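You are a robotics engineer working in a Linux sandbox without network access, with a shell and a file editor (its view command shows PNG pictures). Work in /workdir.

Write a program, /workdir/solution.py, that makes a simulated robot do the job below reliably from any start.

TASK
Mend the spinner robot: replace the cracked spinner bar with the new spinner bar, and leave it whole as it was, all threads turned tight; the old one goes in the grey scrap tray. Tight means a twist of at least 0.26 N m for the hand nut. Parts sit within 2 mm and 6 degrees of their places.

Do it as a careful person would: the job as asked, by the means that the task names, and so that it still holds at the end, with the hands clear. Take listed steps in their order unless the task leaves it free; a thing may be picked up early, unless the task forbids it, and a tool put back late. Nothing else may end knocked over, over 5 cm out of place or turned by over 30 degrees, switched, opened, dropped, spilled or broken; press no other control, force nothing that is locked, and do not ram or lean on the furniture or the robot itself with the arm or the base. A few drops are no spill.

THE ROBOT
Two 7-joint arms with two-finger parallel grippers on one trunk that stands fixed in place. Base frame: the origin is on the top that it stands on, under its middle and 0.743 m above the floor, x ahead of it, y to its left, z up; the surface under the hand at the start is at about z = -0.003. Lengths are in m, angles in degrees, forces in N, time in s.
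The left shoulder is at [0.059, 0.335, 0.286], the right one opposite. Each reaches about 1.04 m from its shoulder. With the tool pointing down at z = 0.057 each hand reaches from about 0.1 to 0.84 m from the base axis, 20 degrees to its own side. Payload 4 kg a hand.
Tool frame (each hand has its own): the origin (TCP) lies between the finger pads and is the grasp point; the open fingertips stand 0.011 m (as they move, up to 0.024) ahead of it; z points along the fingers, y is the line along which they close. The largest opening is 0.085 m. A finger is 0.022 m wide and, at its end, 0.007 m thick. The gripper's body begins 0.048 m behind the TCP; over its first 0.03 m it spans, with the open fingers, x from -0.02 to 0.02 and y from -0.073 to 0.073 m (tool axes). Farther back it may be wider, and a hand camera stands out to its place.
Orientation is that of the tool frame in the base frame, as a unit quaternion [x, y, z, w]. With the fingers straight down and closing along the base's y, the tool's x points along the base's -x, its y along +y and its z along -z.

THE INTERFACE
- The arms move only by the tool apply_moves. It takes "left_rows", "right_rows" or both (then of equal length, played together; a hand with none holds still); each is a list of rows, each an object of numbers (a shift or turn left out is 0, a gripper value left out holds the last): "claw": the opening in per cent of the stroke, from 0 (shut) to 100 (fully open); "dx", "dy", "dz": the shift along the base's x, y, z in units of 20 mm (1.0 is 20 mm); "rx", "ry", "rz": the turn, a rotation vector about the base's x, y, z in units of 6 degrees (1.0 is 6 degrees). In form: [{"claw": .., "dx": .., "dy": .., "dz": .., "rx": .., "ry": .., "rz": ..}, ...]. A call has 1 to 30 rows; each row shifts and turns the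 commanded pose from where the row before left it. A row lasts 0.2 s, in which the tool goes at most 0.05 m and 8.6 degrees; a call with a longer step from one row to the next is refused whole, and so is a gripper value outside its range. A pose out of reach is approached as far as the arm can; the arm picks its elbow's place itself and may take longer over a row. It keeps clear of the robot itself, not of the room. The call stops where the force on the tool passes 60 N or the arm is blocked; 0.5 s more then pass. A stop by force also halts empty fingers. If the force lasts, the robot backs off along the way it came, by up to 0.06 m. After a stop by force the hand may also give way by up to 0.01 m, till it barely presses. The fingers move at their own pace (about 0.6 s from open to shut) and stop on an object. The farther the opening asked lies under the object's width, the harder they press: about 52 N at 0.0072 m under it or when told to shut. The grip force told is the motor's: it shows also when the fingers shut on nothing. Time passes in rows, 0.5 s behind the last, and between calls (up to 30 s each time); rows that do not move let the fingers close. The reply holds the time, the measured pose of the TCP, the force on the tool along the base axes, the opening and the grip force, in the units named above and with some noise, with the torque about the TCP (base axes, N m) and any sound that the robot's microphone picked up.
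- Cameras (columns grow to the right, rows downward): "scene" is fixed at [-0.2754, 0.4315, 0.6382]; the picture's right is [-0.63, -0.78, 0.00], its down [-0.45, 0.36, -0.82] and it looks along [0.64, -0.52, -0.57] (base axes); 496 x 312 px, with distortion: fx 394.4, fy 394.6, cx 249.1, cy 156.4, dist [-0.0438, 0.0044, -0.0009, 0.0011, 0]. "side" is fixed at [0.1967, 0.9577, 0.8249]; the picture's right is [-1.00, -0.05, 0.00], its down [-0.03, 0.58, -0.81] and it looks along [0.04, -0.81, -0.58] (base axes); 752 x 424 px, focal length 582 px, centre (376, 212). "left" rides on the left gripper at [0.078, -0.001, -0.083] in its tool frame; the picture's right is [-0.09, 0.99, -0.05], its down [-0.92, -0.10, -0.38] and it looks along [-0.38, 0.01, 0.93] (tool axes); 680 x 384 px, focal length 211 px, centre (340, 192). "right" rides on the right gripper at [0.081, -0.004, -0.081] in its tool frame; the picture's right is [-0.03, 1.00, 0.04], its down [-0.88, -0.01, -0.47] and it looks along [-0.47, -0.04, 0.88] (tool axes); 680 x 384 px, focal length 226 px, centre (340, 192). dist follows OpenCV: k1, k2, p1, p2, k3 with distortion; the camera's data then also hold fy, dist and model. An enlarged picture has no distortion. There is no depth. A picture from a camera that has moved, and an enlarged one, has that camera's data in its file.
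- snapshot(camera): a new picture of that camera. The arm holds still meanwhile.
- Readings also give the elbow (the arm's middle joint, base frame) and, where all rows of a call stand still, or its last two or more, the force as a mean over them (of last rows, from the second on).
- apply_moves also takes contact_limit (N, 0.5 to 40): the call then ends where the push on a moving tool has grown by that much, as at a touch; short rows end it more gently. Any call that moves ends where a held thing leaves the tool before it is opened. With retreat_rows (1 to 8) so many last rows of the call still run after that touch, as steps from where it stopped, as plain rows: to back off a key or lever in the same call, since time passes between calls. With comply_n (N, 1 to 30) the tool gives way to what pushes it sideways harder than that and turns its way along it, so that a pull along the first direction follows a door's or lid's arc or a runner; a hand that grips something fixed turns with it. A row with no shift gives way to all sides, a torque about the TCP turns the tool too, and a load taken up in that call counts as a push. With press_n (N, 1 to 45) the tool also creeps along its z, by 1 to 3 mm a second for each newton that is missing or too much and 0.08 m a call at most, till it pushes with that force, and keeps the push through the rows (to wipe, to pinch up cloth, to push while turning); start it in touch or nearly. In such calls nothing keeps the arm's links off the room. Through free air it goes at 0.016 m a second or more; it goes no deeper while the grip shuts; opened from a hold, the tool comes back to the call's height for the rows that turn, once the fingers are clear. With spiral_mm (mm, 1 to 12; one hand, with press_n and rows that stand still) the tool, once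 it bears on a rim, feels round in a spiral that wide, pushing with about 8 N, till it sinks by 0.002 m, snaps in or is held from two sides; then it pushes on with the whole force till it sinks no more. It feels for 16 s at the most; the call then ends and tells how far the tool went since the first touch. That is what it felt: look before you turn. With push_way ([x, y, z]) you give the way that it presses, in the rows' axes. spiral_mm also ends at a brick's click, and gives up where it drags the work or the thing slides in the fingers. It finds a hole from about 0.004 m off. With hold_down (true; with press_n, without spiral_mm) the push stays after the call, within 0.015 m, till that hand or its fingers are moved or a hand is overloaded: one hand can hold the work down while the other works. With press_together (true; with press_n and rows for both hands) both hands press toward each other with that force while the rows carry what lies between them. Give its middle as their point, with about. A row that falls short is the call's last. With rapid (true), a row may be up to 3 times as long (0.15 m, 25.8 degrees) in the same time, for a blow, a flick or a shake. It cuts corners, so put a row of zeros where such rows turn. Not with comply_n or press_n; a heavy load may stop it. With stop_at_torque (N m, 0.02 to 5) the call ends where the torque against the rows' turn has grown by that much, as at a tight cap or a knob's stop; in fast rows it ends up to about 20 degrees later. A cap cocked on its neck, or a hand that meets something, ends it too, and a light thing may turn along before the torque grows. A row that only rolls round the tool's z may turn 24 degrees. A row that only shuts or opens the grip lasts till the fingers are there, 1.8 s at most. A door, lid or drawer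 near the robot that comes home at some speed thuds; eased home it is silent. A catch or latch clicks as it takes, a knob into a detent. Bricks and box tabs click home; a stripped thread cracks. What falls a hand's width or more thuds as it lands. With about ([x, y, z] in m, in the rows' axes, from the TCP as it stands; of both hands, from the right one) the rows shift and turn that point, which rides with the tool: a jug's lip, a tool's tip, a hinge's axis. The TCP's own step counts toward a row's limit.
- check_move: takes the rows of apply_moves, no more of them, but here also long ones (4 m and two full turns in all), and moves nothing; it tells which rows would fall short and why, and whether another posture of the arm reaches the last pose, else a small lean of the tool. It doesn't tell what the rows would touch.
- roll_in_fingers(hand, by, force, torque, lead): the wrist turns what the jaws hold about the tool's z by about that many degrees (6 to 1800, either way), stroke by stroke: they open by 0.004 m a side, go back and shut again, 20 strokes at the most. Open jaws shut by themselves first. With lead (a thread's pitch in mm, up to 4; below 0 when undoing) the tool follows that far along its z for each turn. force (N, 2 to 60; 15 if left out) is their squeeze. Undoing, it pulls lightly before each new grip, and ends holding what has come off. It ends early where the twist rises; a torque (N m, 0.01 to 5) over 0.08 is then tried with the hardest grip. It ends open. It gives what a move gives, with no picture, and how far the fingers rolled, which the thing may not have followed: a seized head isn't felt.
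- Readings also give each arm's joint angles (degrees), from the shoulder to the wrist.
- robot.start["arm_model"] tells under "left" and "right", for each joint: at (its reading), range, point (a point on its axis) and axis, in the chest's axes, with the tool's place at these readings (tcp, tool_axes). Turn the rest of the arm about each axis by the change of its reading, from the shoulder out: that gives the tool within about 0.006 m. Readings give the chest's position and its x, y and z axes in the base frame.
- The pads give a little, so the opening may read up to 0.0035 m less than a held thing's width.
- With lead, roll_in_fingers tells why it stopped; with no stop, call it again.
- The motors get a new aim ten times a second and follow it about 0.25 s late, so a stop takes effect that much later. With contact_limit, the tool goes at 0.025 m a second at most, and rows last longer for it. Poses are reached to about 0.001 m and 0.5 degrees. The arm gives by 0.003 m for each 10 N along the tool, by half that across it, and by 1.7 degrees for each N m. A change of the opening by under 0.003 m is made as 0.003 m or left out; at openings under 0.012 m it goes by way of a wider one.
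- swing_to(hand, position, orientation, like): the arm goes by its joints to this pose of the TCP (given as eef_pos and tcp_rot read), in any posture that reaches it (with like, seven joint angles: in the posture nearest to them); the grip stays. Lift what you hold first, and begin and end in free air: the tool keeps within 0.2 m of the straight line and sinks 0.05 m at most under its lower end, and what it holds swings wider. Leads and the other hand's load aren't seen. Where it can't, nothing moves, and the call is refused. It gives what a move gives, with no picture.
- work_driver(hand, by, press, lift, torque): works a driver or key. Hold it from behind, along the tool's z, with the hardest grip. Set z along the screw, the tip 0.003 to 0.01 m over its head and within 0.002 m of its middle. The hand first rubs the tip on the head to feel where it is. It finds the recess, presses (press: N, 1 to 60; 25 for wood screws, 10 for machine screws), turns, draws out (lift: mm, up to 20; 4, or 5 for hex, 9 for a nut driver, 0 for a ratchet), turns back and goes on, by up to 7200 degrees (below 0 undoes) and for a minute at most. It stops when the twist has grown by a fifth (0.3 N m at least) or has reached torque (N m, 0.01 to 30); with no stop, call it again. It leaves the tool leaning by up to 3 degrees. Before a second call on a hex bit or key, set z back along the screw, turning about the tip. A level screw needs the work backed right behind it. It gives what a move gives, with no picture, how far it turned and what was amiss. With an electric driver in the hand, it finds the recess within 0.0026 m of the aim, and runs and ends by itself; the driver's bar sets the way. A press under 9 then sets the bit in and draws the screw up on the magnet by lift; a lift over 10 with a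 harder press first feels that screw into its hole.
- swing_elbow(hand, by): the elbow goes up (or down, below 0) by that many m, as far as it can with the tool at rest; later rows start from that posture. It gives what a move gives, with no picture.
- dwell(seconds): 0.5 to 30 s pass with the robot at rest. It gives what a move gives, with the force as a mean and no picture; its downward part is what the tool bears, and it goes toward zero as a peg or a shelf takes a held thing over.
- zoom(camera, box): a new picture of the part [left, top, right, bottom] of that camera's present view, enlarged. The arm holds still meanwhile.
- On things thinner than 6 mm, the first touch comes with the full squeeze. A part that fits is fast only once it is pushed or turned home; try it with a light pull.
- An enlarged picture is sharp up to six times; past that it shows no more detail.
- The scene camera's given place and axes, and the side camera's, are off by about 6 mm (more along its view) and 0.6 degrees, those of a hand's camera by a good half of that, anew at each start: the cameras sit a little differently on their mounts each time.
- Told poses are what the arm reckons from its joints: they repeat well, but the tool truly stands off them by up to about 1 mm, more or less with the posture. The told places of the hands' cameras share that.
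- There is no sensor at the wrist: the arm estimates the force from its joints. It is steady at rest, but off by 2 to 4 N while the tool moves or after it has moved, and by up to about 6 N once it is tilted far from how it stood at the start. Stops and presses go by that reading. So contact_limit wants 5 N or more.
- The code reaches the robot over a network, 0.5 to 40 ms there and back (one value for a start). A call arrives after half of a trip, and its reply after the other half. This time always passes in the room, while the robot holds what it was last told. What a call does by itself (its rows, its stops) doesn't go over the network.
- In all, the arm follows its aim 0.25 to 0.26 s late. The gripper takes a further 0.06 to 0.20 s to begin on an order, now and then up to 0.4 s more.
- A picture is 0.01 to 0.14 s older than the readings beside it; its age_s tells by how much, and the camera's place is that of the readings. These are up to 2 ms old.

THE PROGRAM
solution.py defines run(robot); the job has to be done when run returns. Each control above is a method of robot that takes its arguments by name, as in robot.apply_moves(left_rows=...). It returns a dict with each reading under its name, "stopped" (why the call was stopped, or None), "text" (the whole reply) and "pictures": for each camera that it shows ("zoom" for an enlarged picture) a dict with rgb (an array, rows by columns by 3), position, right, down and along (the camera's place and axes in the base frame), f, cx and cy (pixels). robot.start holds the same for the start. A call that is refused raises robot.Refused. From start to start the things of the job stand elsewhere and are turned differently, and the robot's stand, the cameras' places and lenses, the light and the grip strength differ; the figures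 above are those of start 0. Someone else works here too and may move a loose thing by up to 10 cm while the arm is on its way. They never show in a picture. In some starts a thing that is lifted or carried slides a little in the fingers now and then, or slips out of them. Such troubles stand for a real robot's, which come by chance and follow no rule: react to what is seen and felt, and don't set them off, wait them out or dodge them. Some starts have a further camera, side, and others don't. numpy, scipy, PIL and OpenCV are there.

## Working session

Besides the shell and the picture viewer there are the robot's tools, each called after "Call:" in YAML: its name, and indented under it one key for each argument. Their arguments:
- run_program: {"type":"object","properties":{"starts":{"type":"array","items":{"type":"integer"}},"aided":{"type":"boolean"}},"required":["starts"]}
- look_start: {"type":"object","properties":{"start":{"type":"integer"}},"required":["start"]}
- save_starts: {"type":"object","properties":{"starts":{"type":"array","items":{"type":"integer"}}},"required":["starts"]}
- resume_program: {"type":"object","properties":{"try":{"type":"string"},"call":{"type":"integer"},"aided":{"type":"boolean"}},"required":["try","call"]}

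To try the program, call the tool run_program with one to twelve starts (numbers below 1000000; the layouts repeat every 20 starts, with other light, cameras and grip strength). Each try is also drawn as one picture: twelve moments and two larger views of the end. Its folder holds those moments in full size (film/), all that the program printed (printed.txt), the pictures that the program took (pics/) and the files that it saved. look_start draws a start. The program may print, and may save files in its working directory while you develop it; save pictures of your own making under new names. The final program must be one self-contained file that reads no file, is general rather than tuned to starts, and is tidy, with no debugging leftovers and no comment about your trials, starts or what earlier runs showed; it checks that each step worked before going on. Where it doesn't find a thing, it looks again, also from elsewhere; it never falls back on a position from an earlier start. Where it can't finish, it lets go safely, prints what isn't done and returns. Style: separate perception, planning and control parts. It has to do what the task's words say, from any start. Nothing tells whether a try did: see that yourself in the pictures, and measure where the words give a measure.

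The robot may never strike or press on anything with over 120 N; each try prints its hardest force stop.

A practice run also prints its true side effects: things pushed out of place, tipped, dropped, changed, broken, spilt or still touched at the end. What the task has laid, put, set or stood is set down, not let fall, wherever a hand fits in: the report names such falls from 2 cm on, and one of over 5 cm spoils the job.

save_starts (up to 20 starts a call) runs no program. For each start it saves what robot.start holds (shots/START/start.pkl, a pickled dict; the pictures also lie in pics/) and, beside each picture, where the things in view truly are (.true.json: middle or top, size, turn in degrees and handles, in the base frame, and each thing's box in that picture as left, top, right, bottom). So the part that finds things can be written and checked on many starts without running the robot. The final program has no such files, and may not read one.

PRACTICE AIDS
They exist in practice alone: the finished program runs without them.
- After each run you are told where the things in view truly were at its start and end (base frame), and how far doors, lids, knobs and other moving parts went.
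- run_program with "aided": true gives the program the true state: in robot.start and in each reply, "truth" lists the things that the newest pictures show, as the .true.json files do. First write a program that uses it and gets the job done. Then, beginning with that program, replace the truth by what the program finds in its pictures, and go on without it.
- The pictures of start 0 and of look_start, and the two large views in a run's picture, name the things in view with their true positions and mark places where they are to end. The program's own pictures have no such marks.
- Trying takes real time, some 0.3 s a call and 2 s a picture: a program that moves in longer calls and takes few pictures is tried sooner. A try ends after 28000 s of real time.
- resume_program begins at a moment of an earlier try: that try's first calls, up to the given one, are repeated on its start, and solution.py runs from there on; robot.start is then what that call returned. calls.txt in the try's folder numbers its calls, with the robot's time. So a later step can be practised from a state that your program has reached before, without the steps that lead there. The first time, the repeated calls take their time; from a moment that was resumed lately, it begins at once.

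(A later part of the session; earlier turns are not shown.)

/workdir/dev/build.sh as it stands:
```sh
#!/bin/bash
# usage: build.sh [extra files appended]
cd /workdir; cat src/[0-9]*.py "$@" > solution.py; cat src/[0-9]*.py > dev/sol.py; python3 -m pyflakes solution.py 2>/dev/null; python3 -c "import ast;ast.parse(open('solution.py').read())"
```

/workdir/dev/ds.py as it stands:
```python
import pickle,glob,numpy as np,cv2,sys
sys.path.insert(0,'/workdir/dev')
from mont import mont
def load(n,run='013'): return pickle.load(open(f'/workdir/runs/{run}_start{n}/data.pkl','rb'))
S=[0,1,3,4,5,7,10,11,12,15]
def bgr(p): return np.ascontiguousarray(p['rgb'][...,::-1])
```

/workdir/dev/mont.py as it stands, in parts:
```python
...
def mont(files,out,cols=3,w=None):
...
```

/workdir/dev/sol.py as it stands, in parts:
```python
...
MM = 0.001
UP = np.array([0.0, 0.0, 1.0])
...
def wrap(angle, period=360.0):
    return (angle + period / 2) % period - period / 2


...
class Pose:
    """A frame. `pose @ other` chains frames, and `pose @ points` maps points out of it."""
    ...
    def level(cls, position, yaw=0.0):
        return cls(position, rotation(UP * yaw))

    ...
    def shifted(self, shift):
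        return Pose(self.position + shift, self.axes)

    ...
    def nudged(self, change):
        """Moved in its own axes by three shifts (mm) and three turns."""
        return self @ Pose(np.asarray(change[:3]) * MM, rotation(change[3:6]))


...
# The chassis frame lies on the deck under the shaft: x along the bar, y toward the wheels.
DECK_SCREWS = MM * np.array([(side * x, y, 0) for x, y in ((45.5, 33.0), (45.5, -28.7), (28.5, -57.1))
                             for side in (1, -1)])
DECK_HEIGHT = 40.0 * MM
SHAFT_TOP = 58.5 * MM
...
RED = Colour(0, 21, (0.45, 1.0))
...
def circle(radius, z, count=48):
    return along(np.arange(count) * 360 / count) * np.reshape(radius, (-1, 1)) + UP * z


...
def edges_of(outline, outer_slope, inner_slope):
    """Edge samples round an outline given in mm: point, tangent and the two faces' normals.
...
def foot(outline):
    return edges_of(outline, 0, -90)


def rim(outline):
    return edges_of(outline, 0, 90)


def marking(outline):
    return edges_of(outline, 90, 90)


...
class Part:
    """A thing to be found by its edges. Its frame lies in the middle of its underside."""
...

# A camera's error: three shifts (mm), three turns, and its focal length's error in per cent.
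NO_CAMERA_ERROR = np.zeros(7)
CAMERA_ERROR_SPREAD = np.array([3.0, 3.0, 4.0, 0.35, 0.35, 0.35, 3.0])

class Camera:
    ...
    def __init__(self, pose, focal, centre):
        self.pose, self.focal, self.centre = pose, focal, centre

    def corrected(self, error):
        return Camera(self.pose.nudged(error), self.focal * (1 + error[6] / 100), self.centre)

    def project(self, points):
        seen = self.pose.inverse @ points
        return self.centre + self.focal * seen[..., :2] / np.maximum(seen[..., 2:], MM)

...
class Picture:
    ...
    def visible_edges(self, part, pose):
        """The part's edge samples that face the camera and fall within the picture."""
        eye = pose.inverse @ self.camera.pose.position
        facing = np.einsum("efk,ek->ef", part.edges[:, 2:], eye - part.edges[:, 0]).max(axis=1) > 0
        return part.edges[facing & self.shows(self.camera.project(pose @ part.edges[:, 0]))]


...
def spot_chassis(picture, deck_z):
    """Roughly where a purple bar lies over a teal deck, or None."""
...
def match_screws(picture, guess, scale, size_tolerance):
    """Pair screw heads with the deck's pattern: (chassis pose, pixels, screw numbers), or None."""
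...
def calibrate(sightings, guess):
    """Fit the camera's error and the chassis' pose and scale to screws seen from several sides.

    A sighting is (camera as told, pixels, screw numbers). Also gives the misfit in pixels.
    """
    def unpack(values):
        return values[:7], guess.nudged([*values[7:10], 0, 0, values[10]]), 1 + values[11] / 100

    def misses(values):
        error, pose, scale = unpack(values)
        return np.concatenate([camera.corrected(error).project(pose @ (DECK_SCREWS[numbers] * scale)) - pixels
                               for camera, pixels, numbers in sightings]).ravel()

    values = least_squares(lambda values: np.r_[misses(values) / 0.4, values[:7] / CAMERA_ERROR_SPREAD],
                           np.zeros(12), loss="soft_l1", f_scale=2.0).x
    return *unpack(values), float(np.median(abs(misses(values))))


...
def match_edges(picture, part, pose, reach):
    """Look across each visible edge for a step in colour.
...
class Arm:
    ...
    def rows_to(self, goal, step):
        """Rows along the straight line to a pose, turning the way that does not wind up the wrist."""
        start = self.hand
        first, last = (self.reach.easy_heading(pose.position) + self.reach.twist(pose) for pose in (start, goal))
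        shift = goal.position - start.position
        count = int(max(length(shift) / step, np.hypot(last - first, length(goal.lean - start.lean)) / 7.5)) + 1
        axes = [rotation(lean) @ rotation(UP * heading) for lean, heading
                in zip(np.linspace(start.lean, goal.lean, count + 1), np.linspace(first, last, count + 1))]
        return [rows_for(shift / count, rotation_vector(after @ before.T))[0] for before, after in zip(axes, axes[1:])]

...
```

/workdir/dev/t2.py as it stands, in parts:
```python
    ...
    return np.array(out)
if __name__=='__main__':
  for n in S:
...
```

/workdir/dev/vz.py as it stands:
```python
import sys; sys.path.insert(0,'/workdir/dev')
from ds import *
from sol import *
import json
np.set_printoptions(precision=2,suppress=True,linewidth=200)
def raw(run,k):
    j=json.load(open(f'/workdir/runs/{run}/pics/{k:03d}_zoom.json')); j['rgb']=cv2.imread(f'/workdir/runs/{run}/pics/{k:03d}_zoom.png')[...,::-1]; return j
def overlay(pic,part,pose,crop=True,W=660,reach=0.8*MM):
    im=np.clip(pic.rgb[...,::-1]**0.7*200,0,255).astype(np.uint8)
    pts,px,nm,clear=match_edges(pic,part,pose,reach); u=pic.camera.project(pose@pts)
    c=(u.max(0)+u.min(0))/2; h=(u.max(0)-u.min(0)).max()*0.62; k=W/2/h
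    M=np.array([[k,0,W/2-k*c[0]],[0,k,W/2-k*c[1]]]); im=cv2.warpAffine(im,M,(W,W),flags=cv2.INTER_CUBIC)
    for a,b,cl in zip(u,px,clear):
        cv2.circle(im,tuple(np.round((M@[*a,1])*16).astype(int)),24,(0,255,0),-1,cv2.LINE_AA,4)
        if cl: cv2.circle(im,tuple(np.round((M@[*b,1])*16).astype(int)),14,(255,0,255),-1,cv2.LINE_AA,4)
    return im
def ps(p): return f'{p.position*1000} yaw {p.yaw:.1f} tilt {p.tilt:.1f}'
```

Call:
run_program:
  starts: [0,4,6,7,10,12,19,2]
  aided: true

```text
start 0: the program ran to its end; ended at 72 s after 41 calls; force stops 0; side effects: none; picture: runs/015_start0/film.png
truly, at the start (base frame, m): spinner robot middle [0.357, 0.003, 0.055], turned -48.0 degrees; new spinner bar middle [0.223, 0.175, 0.011], turned -124.0 degrees; clamp collar middle [0.361, 0.006, 0.073], turned -48.0 degrees; hand nut middle [0.361, 0.006, 0.086], turned -48.0 degrees; shaft cap middle [0.361, 0.006, 0.104], turned -48.0 degrees; cracked spinner bar middle [0.361, 0.006, 0.063], turned -48.0 degrees; grey scrap tray top [0.362, -0.211, 0.009], turned 73.0 degrees; scrap tray middle [0.362, -0.211, 0.018], turned 73.0 degrees; spinner robot leaflet middle [0.614, -0.001, 0.129], turned -88.0 degrees; spinner work board middle [0.345, -0.017, 0.001], turned -95.0 degrees; grease tin middle [0.637, -0.481, 0.014], turned -69.0 degrees
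truly, at the end (base frame, m): spinner robot middle [0.357, 0.003, 0.055], turned -48.0 degrees; new spinner bar middle [0.223, 0.175, 0.011], turned -124.0 degrees; clamp collar middle [0.361, 0.006, 0.073], turned -48.0 degrees; hand nut middle [0.361, 0.006, 0.086], turned -48.0 degrees; shaft cap middle [0.361, 0.006, 0.104], turned -48.0 degrees; cracked spinner bar middle [0.361, 0.006, 0.063], turned -48.0 degrees; grey scrap tray top [0.362, -0.211, 0.009], turned 73.0 degrees; scrap tray middle [0.362, -0.211, 0.018], turned 73.0 degrees; spinner work board middle [0.345, -0.017, 0.001], turned -95.0 degrees; spinner robot leaflet middle [0.614, -0.001, 0.129], turned -88.0 degrees; grease tin middle [0.637, -0.481, 0.014], turned -69.0 degrees
30.6 7 [ 1.34 -0.16 -0.61  0.21  0.34 -0.07 -0.19] [361.4   6.2  44.6] -48.2 1.0166 0.2
50.4 7 [ 4.76  3.15 -7.64  0.44 -0.13 -0.15  0.25] [361.5   6.4  44.9] -48.3 1.0174 0.29
holder -85.0 [  7.  28.   0.  92. -60.  72. -65.]
swung 60.5 [-18.9, 29.7, -24.9, 120.9, -59.8, 53.5, -41.3] [0.2528, -0.4019, 0.6529]
low 62.0 [-13.7, 49.1, -27.9, 124.6, -77.0, 36.1, -16.8] [0.3659, -0.411, 0.5631]
[-0.0012 -0.0005  0.0119] [-0.5, 0.8, 2.5]
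back 69.0 [-18.6, 29.4, -24.5, 121.5, -60.8, 53.1, -40.7] [0.2522, -0.4008, 0.6541]
home by rows 72.5 [-15.1, 4.0, -22.8, 104.3, 1.8, 72.0, -8.0] [0.084, -0.343, 0.7059]

start 4: the program ran to its end; ended at 74 s after 41 calls; force stops 0; side effects: none; picture: runs/015_start4/film.png
truly, at the start (base frame, m): spinner robot middle [0.348, -0.047, 0.051], turned -117.0 degrees; new spinner bar middle [0.337, 0.209, 0.008], turned 145.0 degrees; clamp collar middle [0.353, -0.049, 0.07], turned -117.0 degrees; hand nut middle [0.353, -0.049, 0.083], turned -117.0 degrees; shaft cap middle [0.353, -0.049, 0.102], turned -117.0 degrees; cracked spinner bar middle [0.353, -0.049, 0.06], turned -117.0 degrees; grey scrap tray top [0.387, -0.245, 0.004], turned 97.0 degrees; scrap tray middle [0.387, -0.245, 0.013], turned 97.0 degrees; spinner robot leaflet middle [0.627, -0.116, 0.124], turned -89.0 degrees; spinner work board middle [0.337, -0.043, -0.005], turned -94.0 degrees; grease tin middle [0.684, -0.557, 0.009], turned -122.0 degrees
truly, at the end (base frame, m): spinner robot middle [0.348, -0.047, 0.051], turned -117.0 degrees; new spinner bar middle [0.337, 0.209, 0.008], turned 145.0 degrees; clamp collar middle [0.353, -0.049, 0.07], turned -117.0 degrees; hand nut middle [0.353, -0.049, 0.083], turned -117.0 degrees; shaft cap middle [0.353, -0.049, 0.102], turned -117.0 degrees; cracked spinner bar middle [0.353, -0.049, 0.06], turned -117.0 degrees; grey scrap tray top [0.387, -0.245, 0.004], turned 97.0 degrees; scrap tray middle [0.387, -0.245, 0.013], turned 97.0 degrees; spinner work board middle [0.337, -0.043, -0.005], turned -94.0 degrees; spinner robot leaflet middle [0.627, -0.116, 0.124], turned -89.0 degrees
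32.4 7 [ 0.26 -2.45 -9.1   0.03 -0.24 -0.15  0.15] [353.  -49.5  40.6] -117.2 1.053 0.21
52.6 4 [ 2.21  3.99 -0.85 -0.02 -0.18 -0.13  0.19] [353.  -49.5  40.6] -117.1 1.0538 0.12
holder -75.0 [ -2.  28.   0.  92. -53.  86. -56.]
swung 61.9 [-23.0, 29.6, -19.4, 120.4, -47.8, 64.8, -36.4] [0.247, -0.4161, 0.653]
low 63.4 [-18.2, 48.1, -21.5, 125.4, -58.2, 45.4, -18.8] [0.3542, -0.4329, 0.5681]
[-0.0002 -0.0001  0.0124] [-1.8, 1.5, -1.0]
back 70.3 [-22.5, 29.4, -18.5, 120.5, -48.2, 65.2, -36.0] [0.247, -0.4131, 0.654]
home by rows 73.7 [-21.8, 3.6, -19.4, 104.5, 1.2, 72.1, 2.5] [0.0811, -0.3439, 0.7059]

start 6: the program ran to its end; ended at 74 s after 41 calls; force stops 0; side effects: none; picture: runs/015_start6/film.png
truly, at the start (base frame, m): spinner robot middle [0.29, -0.096, 0.057], turned -78.0 degrees; new spinner bar middle [0.21, 0.114, 0.015], turned -163.0 degrees; clamp collar middle [0.295, -0.095, 0.076], turned -78.0 degrees; hand nut middle [0.295, -0.095, 0.089], turned -78.0 degrees; shaft cap middle [0.295, -0.095, 0.108], turned -78.0 degrees; cracked spinner bar middle [0.295, -0.095, 0.066], turned -78.0 degrees; grey scrap tray top [0.382, -0.279, 0.011], turned -83.0 degrees; grease tin middle [0.647, -0.503, 0.016], turned 72.0 degrees; scrap tray middle [0.382, -0.279, 0.02], turned -83.0 degrees; spinner robot leaflet middle [0.598, -0.149, 0.131], turned -86.0 degrees; battery charger middle [0.621, -0.675, 0.016], turned -46.0 degrees; spinner work board middle [0.305, -0.08, 0.002], turned -88.0 degrees
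truly, at the end (base frame, m): spinner robot middle [0.29, -0.096, 0.057], turned -78.0 degrees; new spinner bar middle [0.21, 0.114, 0.015], turned -163.0 degrees; clamp collar middle [0.295, -0.095, 0.076], turned -78.0 degrees; hand nut middle [0.295, -0.095, 0.089], turned -78.0 degrees; shaft cap middle [0.295, -0.095, 0.108], turned -78.0 degrees; cracked spinner bar middle [0.295, -0.095, 0.066], turned -78.0 degrees; grey scrap tray top [0.382, -0.279, 0.011], turned -83.0 degrees; scrap tray middle [0.382, -0.279, 0.02], turned -83.0 degrees; spinner work board middle [0.305, -0.08, 0.002], turned -88.0 degrees; spinner robot leaflet middle [0.598, -0.149, 0.131], turned -86.0 degrees; grease tin middle [0.647, -0.503, 0.016], turned 72.0 degrees
32.8 7 [-3.01 -1.11  1.7   0.17 -0.19 -0.24 -0.19] [295.1 -95.1  47.9] -78.3 1.0411 0.17
53.2 7 [ 3.1  -1.07  0.44  0.34 -0.04 -0.01 -0.55] [295.3 -94.8  47.1] -78.2 1.0425 0.15
holder -70.0 [ -9.  28.   0.  92. -47.  94. -50.]
swung 62.5 [-26.5, 28.2, -15.2, 120.0, -40.4, 72.7, -32.2] [0.2341, -0.423, 0.6568]
low 64.0 [-22.2, 46.0, -16.8, 126.8, -48.8, 51.4, -17.2] [0.337, -0.449, 0.5789]
[ 0.0001 -0.0005  0.0121] [-0.1, 0.9, 0.5]
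back 70.8 [-25.9, 28.3, -14.4, 119.8, -40.6, 73.1, -31.8] [0.236, -0.4219, 0.6569]
home by rows 74.0 [-27.2, 4.3, -15.9, 103.5, 1.3, 72.2, 11.0] [0.084, -0.3491, 0.7061]

start 7: the program ran to its end; ended at 76 s after 42 calls; force stops 0; side effects: none; picture: runs/015_start7/film.png
truly, at the start (base frame, m): spinner robot middle [0.355, 0.142, 0.057], turned -92.0 degrees; new spinner bar middle [0.364, 0.377, 0.015], turned 178.0 degrees; clamp collar middle [0.36, 0.141, 0.075], turned -92.0 degrees; hand nut middle [0.36, 0.141, 0.088], turned -92.0 degrees; shaft cap middle [0.36, 0.141, 0.106], turned -92.0 degrees; cracked spinner bar middle [0.36, 0.141, 0.065], turned -92.0 degrees; grey scrap tray top [0.352, -0.11, 0.012], turned 83.0 degrees; spinner robot leaflet middle [0.6, 0.025, 0.131], turned -89.0 degrees; scrap tray middle [0.352, -0.11, 0.021], turned 83.0 degrees; spinner work board middle [0.32, 0.114, 0.003], turned -97.0 degrees; insulating tape roll middle [0.673, 0.486, 0.008], turned -43.0 degrees
truly, at the end (base frame, m): spinner robot middle [0.355, 0.142, 0.057], turned -92.0 degrees; new spinner bar middle [0.364, 0.377, 0.015], turned 178.0 degrees; clamp collar middle [0.36, 0.141, 0.075], turned -92.0 degrees; hand nut middle [0.36, 0.141, 0.088], turned -92.0 degrees; shaft cap middle [0.36, 0.141, 0.106], turned -92.0 degrees; cracked spinner bar middle [0.36, 0.141, 0.065], turned -92.0 degrees; grey scrap tray top [0.352, -0.11, 0.012], turned 83.0 degrees; scrap tray middle [0.352, -0.11, 0.021], turned 83.0 degrees; spinner robot leaflet middle [0.6, 0.025, 0.131], turned -89.0 degrees; spinner work board middle [0.32, 0.114, 0.003], turned -97.0 degrees
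30.8 6 [-5.99  0.3  -3.44  0.3   0.02  0.05  0.17] [359.4 141.   47.5] -91.7 1.0126 0.38
49.8 6 [-0.29 -0.78  3.52 -0.09 -0.03 -0.04 -0.73] [360.5 141.5  47.2] -91.9 1.0147 0.21
holder -89.99999999999999 [ 29.  28.   0.  92. -69.  51. -77.]
swung 61.1 [-5.7, 29.7, -37.1, 125.9, -85.4, 32.6, -36.8] [0.2631, -0.357, 0.6531]
low 62.6 [10.6, 47.6, -25.2, 126.6, -118.4, 35.6, 1.8] [0.3651, -0.2789, 0.5708]
[0.0001 0.0007 0.0122] [1.9, -0.1, -2.5]
back 69.5 [-4.7, 29.2, -35.5, 126.6, -87.7, 33.6, -34.6] [0.2602, -0.353, 0.6548]
home by rows 75.9 [77.0, 59.0, 115.2, 115.7, -73.6, 117.3, -175.4] [0.156, 0.0209, 0.4981]

start 10: the program ran to its end; ended at 75 s after 42 calls; force stops 0; side effects: none; picture: runs/015_start10/film.png
truly, at the start (base frame, m): spinner robot middle [0.383, 0.224, 0.049], turned -107.0 degrees; new spinner bar middle [0.265, 0.25, 0.009], turned -91.0 degrees; clamp collar middle [0.387, 0.223, 0.066], turned -107.0 degrees; hand nut middle [0.387, 0.223, 0.079], turned -107.0 degrees; shaft cap middle [0.387, 0.223, 0.096], turned -107.0 degrees; cracked spinner bar middle [0.387, 0.223, 0.057], turned -107.0 degrees; grey scrap tray top [0.396, -0.042, 0.006], turned 78.0 degrees; scrap tray middle [0.396, -0.042, 0.015], turned 78.0 degrees; spinner robot leaflet middle [0.592, 0.14, 0.126], turned -91.0 degrees; spinner work board middle [0.348, 0.144, -0.002], turned -90.0 degrees; masking tape roll middle [0.589, 0.701, 0.005], turned -142.0 degrees
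truly, at the end (base frame, m): spinner robot middle [0.383, 0.224, 0.049], turned -107.0 degrees; new spinner bar middle [0.265, 0.25, 0.009], turned -91.0 degrees; clamp collar middle [0.387, 0.223, 0.066], turned -107.0 degrees; hand nut middle [0.387, 0.223, 0.079], turned -107.0 degrees; shaft cap middle [0.387, 0.223, 0.096], turned -107.0 degrees; cracked spinner bar middle [0.387, 0.223, 0.057], turned -107.0 degrees; grey scrap tray top [0.396, -0.042, 0.006], turned 78.0 degrees; scrap tray middle [0.396, -0.042, 0.015], turned 78.0 degrees; spinner work board middle [0.348, 0.144, -0.002], turned -90.0 degrees; spinner robot leaflet middle [0.592, 0.14, 0.126], turned -91.0 degrees
29.9 7 [-1.350e+00  1.610e+00 -1.112e+01  1.000e-02 -1.500e-01  1.500e-01
  8.400e-01] [387.6 223.   40.1] -107.3 0.9717 0.24
48.8 7 [ 2.78 -0.57 -9.45  0.05  0.06  0.44  0.3 ] [387.9 223.1  39.5] -107.3 0.9721 0.17
holder -89.99999999999999 [ 39.  28.   0.  92. -71.  43. -81.]
swung 60.8 [46.0, 30.2, 17.9, 118.2, -98.2, 53.1, -41.7] [0.212, -0.1801, 0.6479]
low 62.3 [48.8, 48.2, 15.5, 116.2, -116.6, 56.8, -24.1] [0.2719, -0.097, 0.5651]
[-0.0005  0.0008  0.0121] [1.4, 1.0, 1.8]
back 69.2 [46.3, 30.5, 18.5, 118.1, -98.0, 54.0, -41.9] [0.2131, -0.1779, 0.647]
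home by rows 74.9 [83.4, 64.7, 111.5, 109.5, -88.7, 116.3, -175.5] [0.1181, 0.0491, 0.4601]

start 12: the program ran to its end; ended at 74 s after 42 calls; force stops 0; side effects: none; picture: runs/015_start12/film.png
truly, at the start (base frame, m): 
truly, at the end (base frame, m): 
28.8 7 [-0.27 -0.8   0.66 -0.05 -0.2  -0.16 -0.36] [376.6 136.8  42.3] -85.2 1.015 0.24
47.9 7 [-1.08 -3.19  3.38 -0.18  0.1   0.54  0.08] [377.7 136.7  43.1] -85.5 1.0164 0.25
holder -89.99999999999999 [ 27.  28.   0.  92. -68.  53. -76.]
swung 59.2 [-4.1, 30.6, -32.7, 122.9, -81.6, 35.1, -39.5] [0.27, -0.351, 0.6499]
low 60.7 [6.7, 49.8, -27.2, 123.6, -112.7, 33.5, -0.8] [0.3778, -0.2991, 0.56]
[-0.0005 -0.0006  0.0112] [-0.4, -0.5, -3.8]
back 67.6 [-5.7, 31.1, -34.9, 123.1, -81.8, 33.9, -39.5] [0.2719, -0.358, 0.6479]
home by rows 74.0 [75.7, 59.6, 114.5, 114.6, -74.8, 117.2, -175.4] [0.1641, 0.0211, 0.493]

start 19: the program ran to its end; ended at 73 s after 41 calls; force stops 0; side effects: none; picture: runs/015_start19/film.png
truly, at the start (base frame, m): spinner robot middle [0.314, 0.073, 0.053], turned -124.0 degrees; new spinner bar middle [0.284, 0.255, 0.012], turned -4.0 degrees; clamp collar middle [0.318, 0.07, 0.072], turned -124.0 degrees; hand nut middle [0.318, 0.07, 0.085], turned -124.0 degrees; shaft cap middle [0.318, 0.07, 0.103], turned -124.0 degrees; cracked spinner bar middle [0.318, 0.07, 0.062], turned -124.0 degrees; grey scrap tray top [0.343, -0.162, 0.008], turned -86.0 degrees; spinner robot leaflet middle [0.563, -0.027, 0.129], turned -92.0 degrees; scrap tray middle [0.343, -0.162, 0.017], turned -86.0 degrees; spinner work board middle [0.304, 0.02, 0.0], turned -93.0 degrees; insulating tape roll middle [0.643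, 0.465, 0.023], turned -110.0 degrees; masking tape roll middle [0.587, 0.593, 0.044], turned -131.0 degrees
truly, at the end (base frame, m): 
31.8 6 [-0.9  -2.53 -9.49 -0.27 -0.05 -0.35 -0.16] [317.8  70.8  44.3] -124.3 1.0139 0.15
51.3 7 [ 0.33  0.56 -7.91  0.12 -0.08 -0.38  0.2 ] [318.6  70.5  44. ] -124.4 1.0141 0.19
holder -70.0 [ 20.  28.   0.  92. -60.  74. -64.]
swung 61.3 [-8.9, 30.3, -29.0, 121.5, -57.2, 52.3, -42.3] [0.2661, -0.369, 0.6509]
low 62.9 [-3.6, 50.9, -31.9, 124.6, -72.2, 33.6, -18.7] [0.383, -0.3572, 0.5539]
[-0.0002 -0.0002  0.0114] [0.5, -1.2, -1.9]
back 69.8 [-8.3, 30.1, -28.2, 121.3, -57.2, 52.9, -42.4] [0.2648, -0.3659, 0.6513]
home by rows 72.9 [-5.0, 6.4, -24.8, 101.8, 2.4, 72.4, -20.4] [0.1041, -0.34, 0.704]

start 2: the program ran to its end; ended at 72 s after 41 calls; force stops 0; side effects: none; picture: runs/015_start2/film.png
truly, at the start (base frame, m): spinner robot middle [0.35, 0.022, 0.052], turned -94.0 degrees; new spinner bar middle [0.248, 0.187, 0.011], turned -89.0 degrees; clamp collar middle [0.355, 0.021, 0.07], turned -94.0 degrees; hand nut middle [0.355, 0.021, 0.082], turned -94.0 degrees; shaft cap middle [0.355, 0.021, 0.1], turned -94.0 degrees; cracked spinner bar middle [0.355, 0.021, 0.06], turned -94.0 degrees; grey scrap tray top [0.323, -0.166, 0.008], turned 84.0 degrees; spinner robot leaflet middle [0.572, -0.026, 0.127], turned -91.0 degrees; scrap tray middle [0.323, -0.166, 0.017], turned 84.0 degrees; spinner work board middle [0.3, 0.028, -0.001], turned -98.0 degrees
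truly, at the end (base frame, m): spinner robot middle [0.35, 0.022, 0.052], turned -94.0 degrees; new spinner bar middle [0.248, 0.187, 0.011], turned -89.0 degrees; clamp collar middle [0.355, 0.021, 0.07], turned -94.0 degrees; hand nut middle [0.355, 0.021, 0.082], turned -94.0 degrees; shaft cap middle [0.355, 0.021, 0.1], turned -94.0 degrees; cracked spinner bar middle [0.355, 0.021, 0.06], turned -94.0 degrees; grey scrap tray top [0.323, -0.166, 0.008], turned 84.0 degrees; scrap tray middle [0.323, -0.166, 0.017], turned 84.0 degrees; spinner work board middle [0.3, 0.028, -0.001], turned -98.0 degrees; spinner robot leaflet middle [0.572, -0.026, 0.127], turned -91.0 degrees; grease tin middle [0.606, -0.45, 0.011], turned -50.0 degrees
30.6 7 [-1.6  -0.24 -2.12  0.27 -0.26  0.18  0.37] [354.7  22.3  42.9] -93.7 0.9937 0.2
50.3 6 [ 4.94  1.46 -0.31 -0.08  0.09 -0.1   0.44] [354.9  21.7  42.2] -93.9 0.9979 0.17
holder -80.0 [  9.  28.   0.  92. -59.  75. -64.]
swung 60.1 [-21.1, 30.7, -30.2, 122.4, -56.2, 52.3, -41.6] [0.2549, -0.4121, 0.6491]
low 61.6 [-15.8, 51.3, -33.2, 126.1, -72.0, 32.0, -17.2] [0.3721, -0.425, 0.552]
[ 0.     -0.0003  0.0117] [1.3, 1.1, 0.8]
back 68.5 [-20.5, 30.0, -29.2, 122.7, -56.6, 52.4, -41.3] [0.252, -0.4092, 0.6518]
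home by rows 72.0 [-17.5, 5.1, -28.0, 103.3, 2.3, 72.7, -11.1] [0.091, -0.346, 0.705]
```

```bash
cd /workdir && python3 - <<'E'
def sub(p,*pairs):
    s=open(p).read()
    for a,b in pairs:
        assert a in s,a
        s=s.replace(a,b)
    open(p,'w').write(s)
open('dev/ed.py','w').write('''def sub(p,*pairs):
    p='/workdir/'+p; s=open(p).read()
    for a,b in pairs:
        assert s.count(a)==1,(s.count(a),a)
        s=s.replace(a,b)
    open(p,'w').write(s)
''')
sub('src/30_perception.py',
("""# A camera's error: three shifts (mm), three turns, and its focal length's error in per cent.
NO_CAMERA_ERROR = np.zeros(7)
CAMERA_ERROR_SPREAD = np.array([3.0, 3.0, 4.0, 0.35, 0.35, 0.35, 3.0])""",
"""# How a camera sits off its told place, as in Pose.nudged.
NO_CAMERA_ERROR = np.zeros(6)
CAMERA_ERROR_SPREAD = np.array([3.0, 3.0, 6.0, 0.3, 0.3, 0.3])"""),
("self.focal * (1 + error[6] / 100)","self.focal"),
("values[:7], guess.nudged([*values[7:10], 0, 0, values[10]]), 1 + values[11] / 100","values[:6], guess.nudged([*values[6:9], 0, 0, values[9]]), 1 + values[10] / 100"),
("values[:7] / CAMERA","values[:6] / CAMERA"),("np.zeros(12)","np.zeros(11)"))
sub('src/20_models.py',("((45.5, 33.0), (45.5, -28.7), (28.5, -57.1))","((46.2, 33.5), (46.2, -29.2), (28.9, -58.1))"),("40.0 * MM","39.8 * MM"))
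sub('src/50_control.py',("        shift = goal.position - start.position\n","        if abs(wrap(last - first)) < 45:\n            last = first + wrap(last - first)\n        shift = goal.position - start.position\n"))
E
dev/build.sh; cat > dev/t10.py <<'E'
from vz import *
import sol
out={}
for n in (0,4,6,7,10,12,19,2):
    log=load(n,'015'); c=spot_chassis(Picture(log[0],NO_CAMERA_ERROR),0.045); ch=Pose.level(c,-90)
    for arm in('left','right'):
        sg=[]; ds=[d for d in log[1:-1] if d['arm']==arm]; cnt=[]
        for d in ds:
            p=Picture(d,NO_CAMERA_ERROR); m=match_screws(p,ch,1,0.15); cnt.append(len(m[2]) if m else 0)
            if m and len(m[2])>=4: sg.append((p.told_camera,m[1],m[2])); g=m[0]
        e,ch,s,mis=calibrate(sg,g); print(n,arm,cnt,e,ps(ch),round(s,4),round(mis,2))
        out[n,arm]=(ds,e,ch.position,ch.yaw,s)
pickle.dump(out,open('dev/cal15.pkl','wb'))
mont([bgr(d) for k in ((4,'right'),(7,'left')) for d in out[k][0]]+[bgr(load(6,'015')[-1])],'dev/a.png',3,660)
E
python3 dev/t10.py
```

```text
0 left [5, 6, 6, 5, 4, 6, 5] [ 1.32 -0.16 -0.99  0.21  0.34 -0.07] [361.44   6.26  44.58] yaw -48.2 tilt 0.0 1.0008 0.21
0 right [4, 6, 6, 5, 6, 6, 6] [ 4.7   3.01 -7.15  0.4  -0.11 -0.14] [361.51   6.48  44.92] yaw -48.3 tilt 0.0 1.0014 0.32
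4 left [4, 6, 6, 6, 5, 6, 6] [ 0.26 -2.45 -8.76  0.03 -0.24 -0.15] [353.05 -49.51  40.6 ] yaw -117.2 tilt 0.0 1.0366 0.2
4 right [3, 3, 4, 3, 4, 6, 6] [ 2.3   3.98 -0.6  -0.04 -0.21 -0.13] [353.11 -49.53  40.69] yaw -117.2 tilt 0.0 1.0376 0.09
6 left [5, 5, 6, 4, 4, 6, 6] [-3.03 -1.09  1.31  0.17 -0.18 -0.24] [295.14 -95.1   47.85] yaw -78.3 tilt 0.0 1.0251 0.21
6 right [4, 6, 4, 6, 5, 6, 6] [ 3.06 -1.19 -0.67  0.31 -0.03 -0.02] [295.37 -94.77  46.97] yaw -78.2 tilt 0.0 1.0267 0.14
7 left [4, 5, 3, 6, 5, 5, 6] [-5.96  0.25 -3.06  0.29  0.02  0.05] [359.46 141.05  47.46] yaw -91.7 tilt 0.0 0.9966 0.38
7 right [4, 3, 4, 4, 4, 6, 6] [-0.53 -0.95  2.21 -0.12  0.05 -0.07] [360.56 141.52  47.03] yaw -91.8 tilt 0.0 0.9989 0.2
10 left [6, 6, 6, 6, 6, 6, 6] [-1.33  1.63 -9.26  0.01 -0.15  0.15] [387.59 222.99  40.12] yaw -107.3 tilt 0.0 0.9562 0.25
10 right [6, 5, 6, 4, 4, 6, 6] [ 2.8  -0.68 -8.87  0.02  0.06  0.44] [387.93 223.08  39.52] yaw -107.3 tilt 0.0 0.9569 0.18
12 left [4, 5, 5, 4, 5, 6, 6] [-0.28 -0.77 -0.03 -0.04 -0.2  -0.16] [376.69 136.74  42.24] yaw -85.2 tilt 0.0 0.9994 0.26
12 right [4, 4, 4, 4, 4, 6, 6] [-1.1  -3.27  3.51 -0.2   0.1   0.54] [377.79 136.67  43.09] yaw -85.5 tilt 0.0 1.0007 0.24
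19 left [3, 6, 6, 5, 6, 6, 6] [-0.93 -2.52 -9.77 -0.25 -0.05 -0.34] [317.81  70.76  44.26] yaw -124.4 tilt 0.0 0.9982 0.18
19 right [5, 6, 6, 5, 4, 6, 6] [ 0.36  0.53 -7.53  0.11 -0.08 -0.38] [318.62  70.5   44.07] yaw -124.4 tilt 0.0 0.9983 0.24
2 left [4, 5, 5, 4, 4, 6, 6] [-1.61 -0.38 -1.4   0.23 -0.26  0.19] [354.75  22.33  42.98] yaw -93.7 tilt 0.0 0.9781 0.2
2 right [4, 3, 4, 6, 4, 6, 6] [ 5.19  1.52  0.36 -0.08  0.02 -0.1 ] [354.96  21.73  42.3 ] yaw -94.0 tilt 0.0 0.9827 0.18
```

View /workdir/dev/a.png

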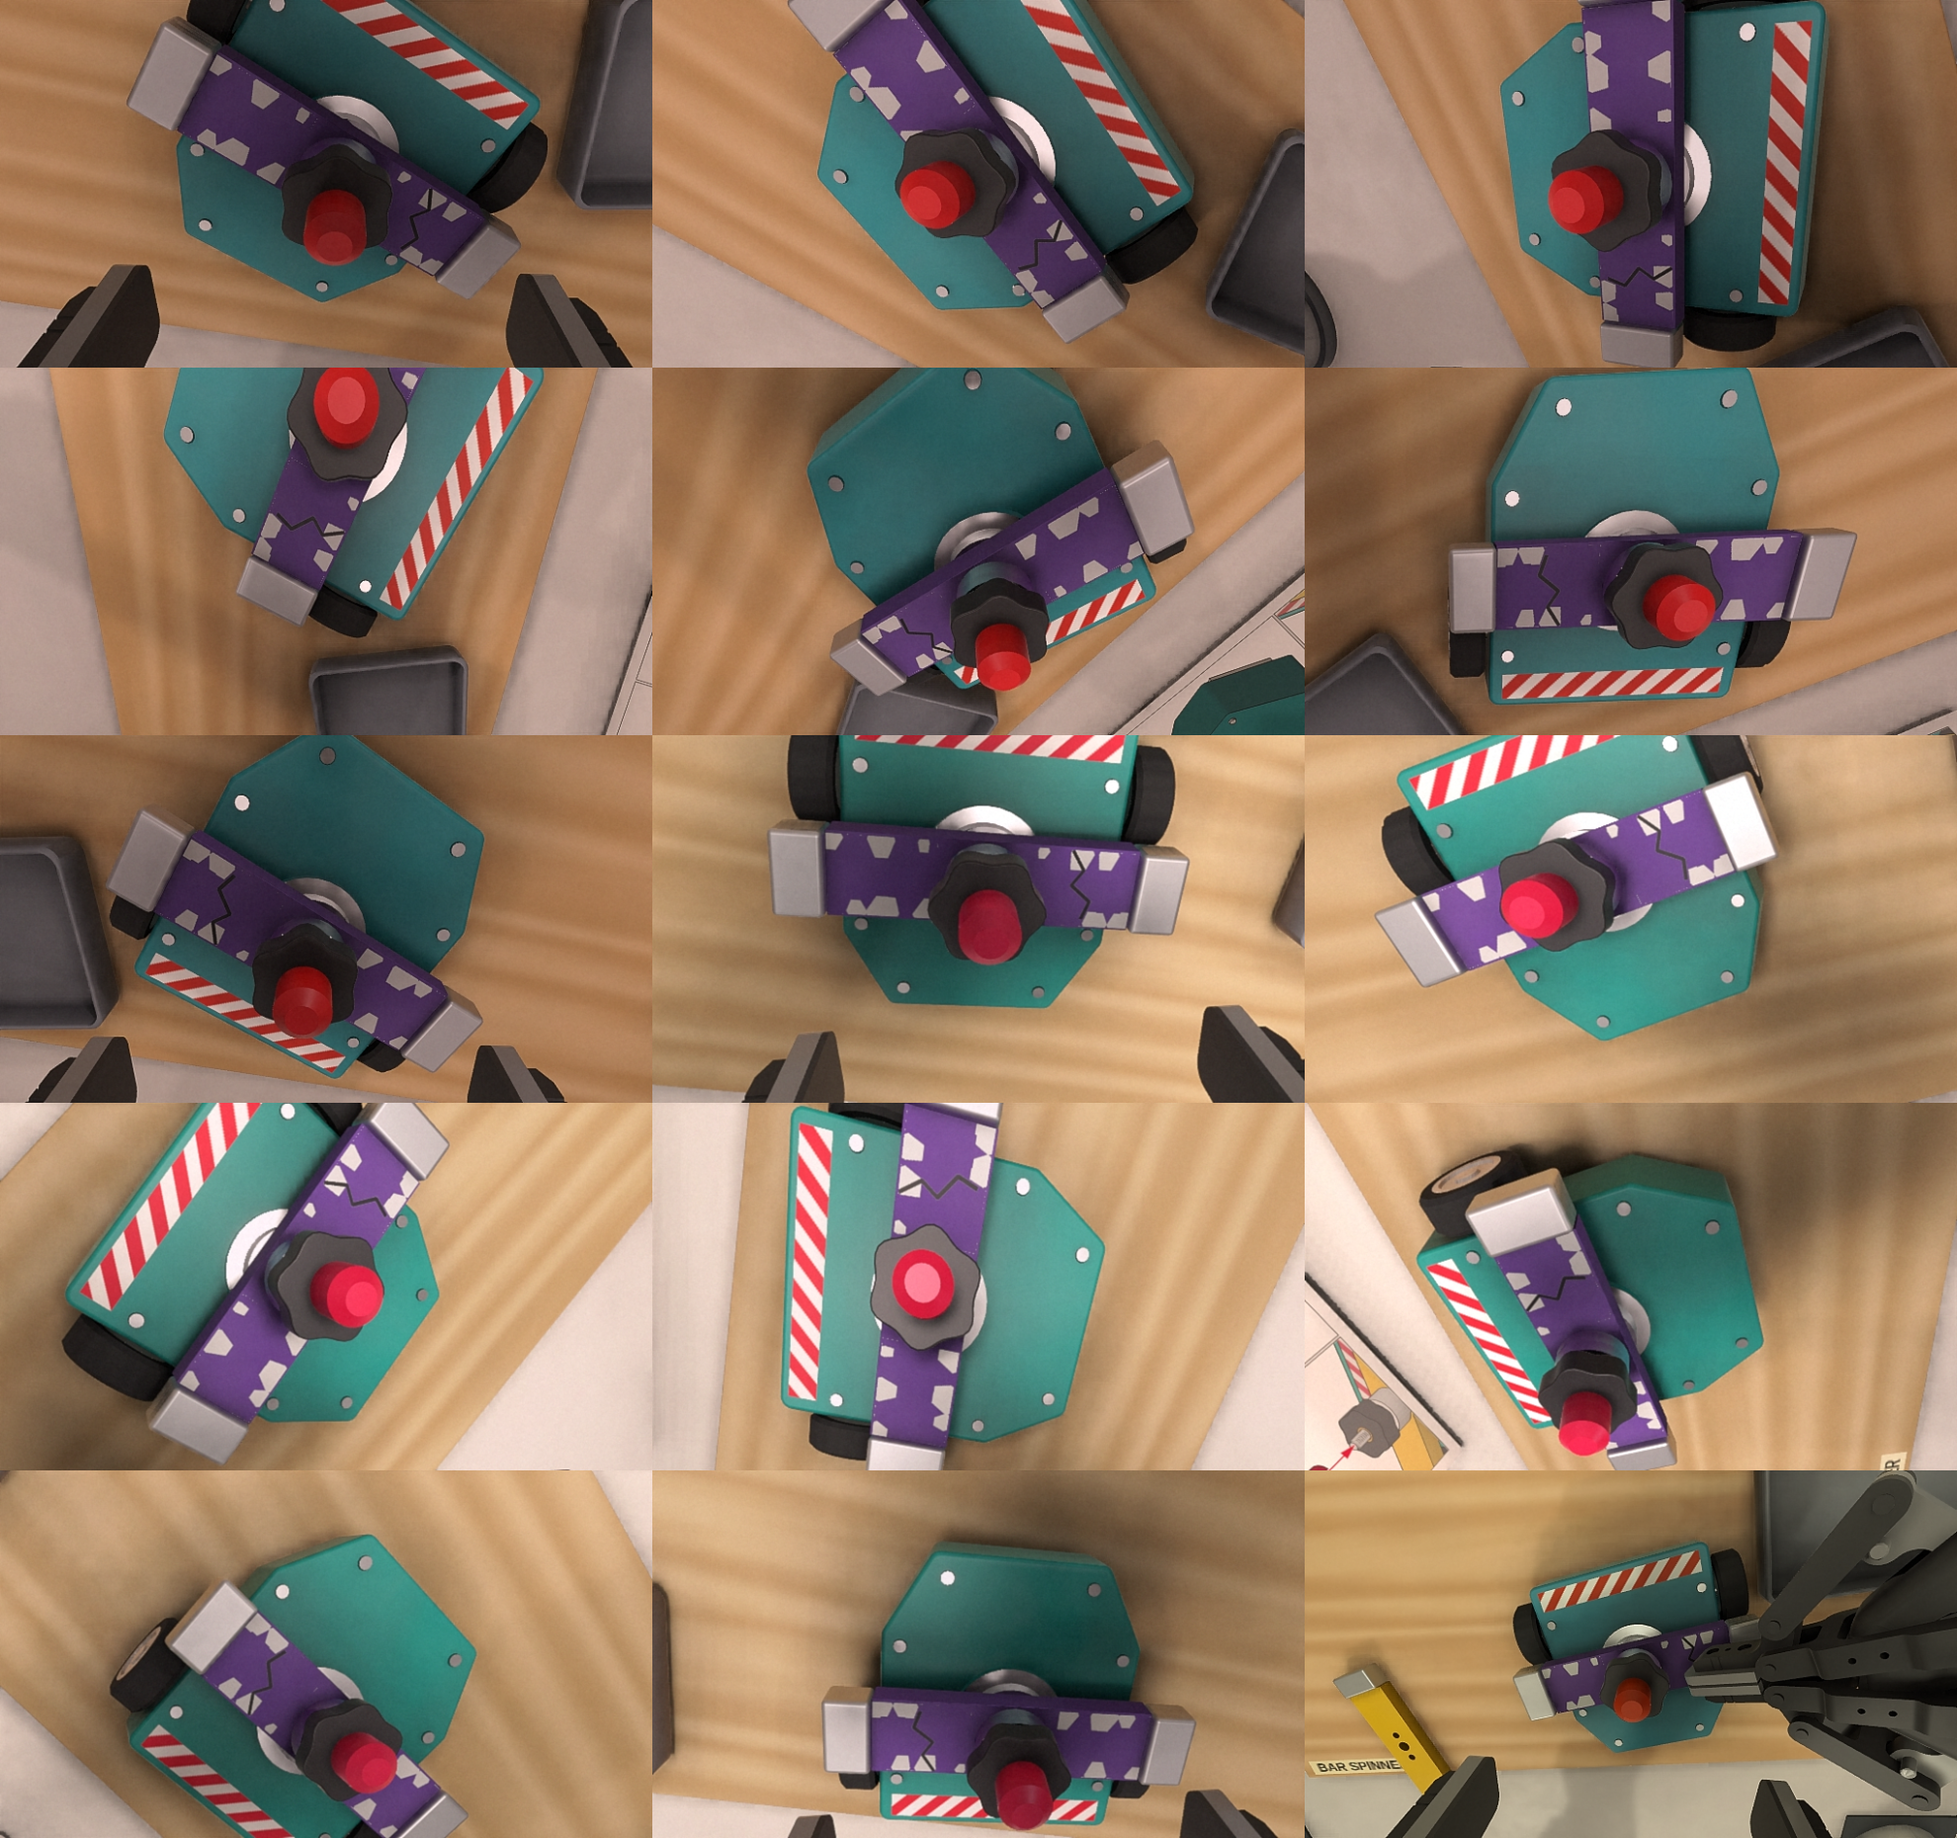

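```bash
cd /workdir && cat > dev/dims.py <<'E'
from vz import *
def rect(x0,x1,w,z,nx,ny):
    c=np.array([(x0,-w,z),(x1,-w,z),(x1,w,z),(x0,w,z)])
    return np.concatenate([np.linspace(a,b,k,endpoint=False) for a,b,k in zip(c,np.roll(c,-1,0),(nx,ny,nx,ny))])
def b_cap(d): return [foot(circle(d[0],0)),edges_of(circle(d[0],d[1]),0,40),edges_of(circle(d[2],d[3]),40,90)]
def st(d,z):
    ph=np.radians(6*np.arange(96)*360/96); return circle(d[0]+d[1]*np.cos(ph)+d[2]*np.cos(2*ph),z,96)
def b_nut0(d): return [foot(st(d,d[3])),rim(st(d,14.0))]
def b_nut(d): return [foot(st(d,d[3])),rim(st(d,14.0)),marking(circle(d[4],d[6])),marking(circle(d[5],d[6]))]
def b_collar(d): return [foot(circle(d[0],11.6-d[1])),rim(circle(d[0],11.6)),marking(circle(d[2],11.6))]
def b_bar0(d):
    blade=np.concatenate([foot(rect(-55,55,d[0],d[1],44,4)),rim(rect(-55,55,d[0],11,44,4))]); e=[blade[abs(blade[:,0,0])<0.052]]
    for s in (1,-1): e.append(rim(rect(*sorted((s*d[2],s*d[3])),d[4],d[5],7,12)))
    return e
def b_bar(d): return b_bar0(d)+[marking(circle(d[6],11,24))]+[marking(circle(d[7],11,16)+(s*d[8],0,0)) for s in(1,-1)]
def mk(b,d,s):
    e=np.concatenate(b(d)); e[:,0]*=s; return Part('x',e,RED,None,0,0)
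def fitdims(b,d0,groups,free,reaches=(2,1.2,.8,.6)):
    """groups: (pictures,pose,scale); each gets its own pose change"""
    d0=np.array(d0,float); x=np.r_[d0,np.zeros(6*len(groups))]; n=len(d0)
    for reach in reaches:
        M=[]
        for gi,(pics,pose,s) in enumerate(groups):
            part=mk(b,x[:n],s); q=pose.nudged(x[n+6*gi:n+6*gi+6]); mm=[]
            for p in pics:
                if len(p.visible_edges(part,q))<20: continue
                pts,px,nm,cl=match_edges(p,part,q,reach*MM); idx=np.linalg.norm(pts[:,None]-part.edges[None,:,0],axis=2).argmin(1)
                mm.append((p,idx[cl],px[cl],nm[cl]))
            M.append(mm)
        def f(x):
            r=[]; E=np.concatenate(b(x[:n]))[:,0]
            for gi,(pics,pose,s) in enumerate(groups):
                c=x[n+6*gi:n+6*gi+6]; P=pose.nudged(c)@(E*s)
                m=np.concatenate([((p.camera.project(P[i])-px)*nm).sum(1) for p,i,px,nm in M[gi]])/(reach*MM/4)
                r+=[np.sign(m)*np.sqrt(np.log1p(m*m))/3,c/free]
            return np.concatenate(r+[(x[:n]-d0)/5])
        x=least_squares(f,x,max_nfev=12).x
    print(b.__name__,x[:n]); return x[:n],x[n:].reshape(-1,6)
if __name__=='__main__':
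    C=pickle.load(open('dev/cal15.pkl','rb')); ims=[]
    G=[([Picture(d,e) for d in ds],Pose.level(p,yaw),s) for (n,arm),(ds,e,p,yaw,s) in C.items() if arm=='left']
    for b,d0,seat in ((b_cap,[8.6,13,5,17.3],50.3),(b_nut0,[17,1.3,.15,3],33.7),(b_bar0,[14.5,0,55,71.5,15.4,15],11.1)):
        gs=[(pics,ch.shifted(UP*seat*MM*s),s) for pics,ch,s in G]
        d,c=fitdims(b,d0,gs,np.array([2,2,2,.01,.01,2])); print(c[:,[0,1,2,5]].T,c.mean(0))
        for gi,k in ((0,0),(3,4),(5,5)): ims.append(overlay(gs[gi][0][k],mk(b,d,gs[gi][2]),gs[gi][1].nudged(c[gi])))
    mont(ims,'dev/a.png',3,600)
E
time python3 dev/dims.py
```

```text
b_cap [ 8.74 13.44  4.84 17.34]
[[-0.04 -0.02 -0.12 -0.3   0.07  0.19  0.06  0.14]
 [-0.24 -0.3  -0.36 -0.24 -0.15 -0.29 -0.16 -0.16]
 [-0.03 -0.05  0.11 -0.28  0.06 -0.19 -0.17 -0.15]
 [-0.   -0.    0.   -0.   -0.    0.   -0.    0.  ]] [-0.   -0.24 -0.09 -0.   -0.    0.  ]
b_nut0 [16.83  1.22  0.01  4.  ]
[[ 0.   -0.01 -0.05 -0.09  0.11  0.04  0.06  0.09]
 [-0.23 -0.32 -0.37 -0.2  -0.17 -0.32 -0.16 -0.2 ]
 [ 0.21  0.2   0.35  0.07  0.32  0.05  0.05  0.04]
 [-0.12  0.14 -0.06  0.22  0.14 -0.18  0.    0.01]] [ 0.02 -0.24  0.16  0.   -0.    0.02]
b_bar0 [15.33 -0.49 55.19 71.18 15.22 13.96]
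[[ 0.07 -0.02 -0.04 -0.24  0.02  0.12  0.02 -0.01]
 [-0.26 -0.26 -0.3  -0.22 -0.19 -0.25 -0.2  -0.19]
 [-0.14 -0.16 -0.07 -0.53 -0.12 -0.45 -0.24 -0.06]
 [-0.03  0.   -0.01 -0.02  0.03 -0.06 -0.01 -0.07]] [-0.01 -0.24 -0.22 -0.    0.   -0.02]
real	0m19.516s
user	0m34.049s
sys	0m0.428s
```

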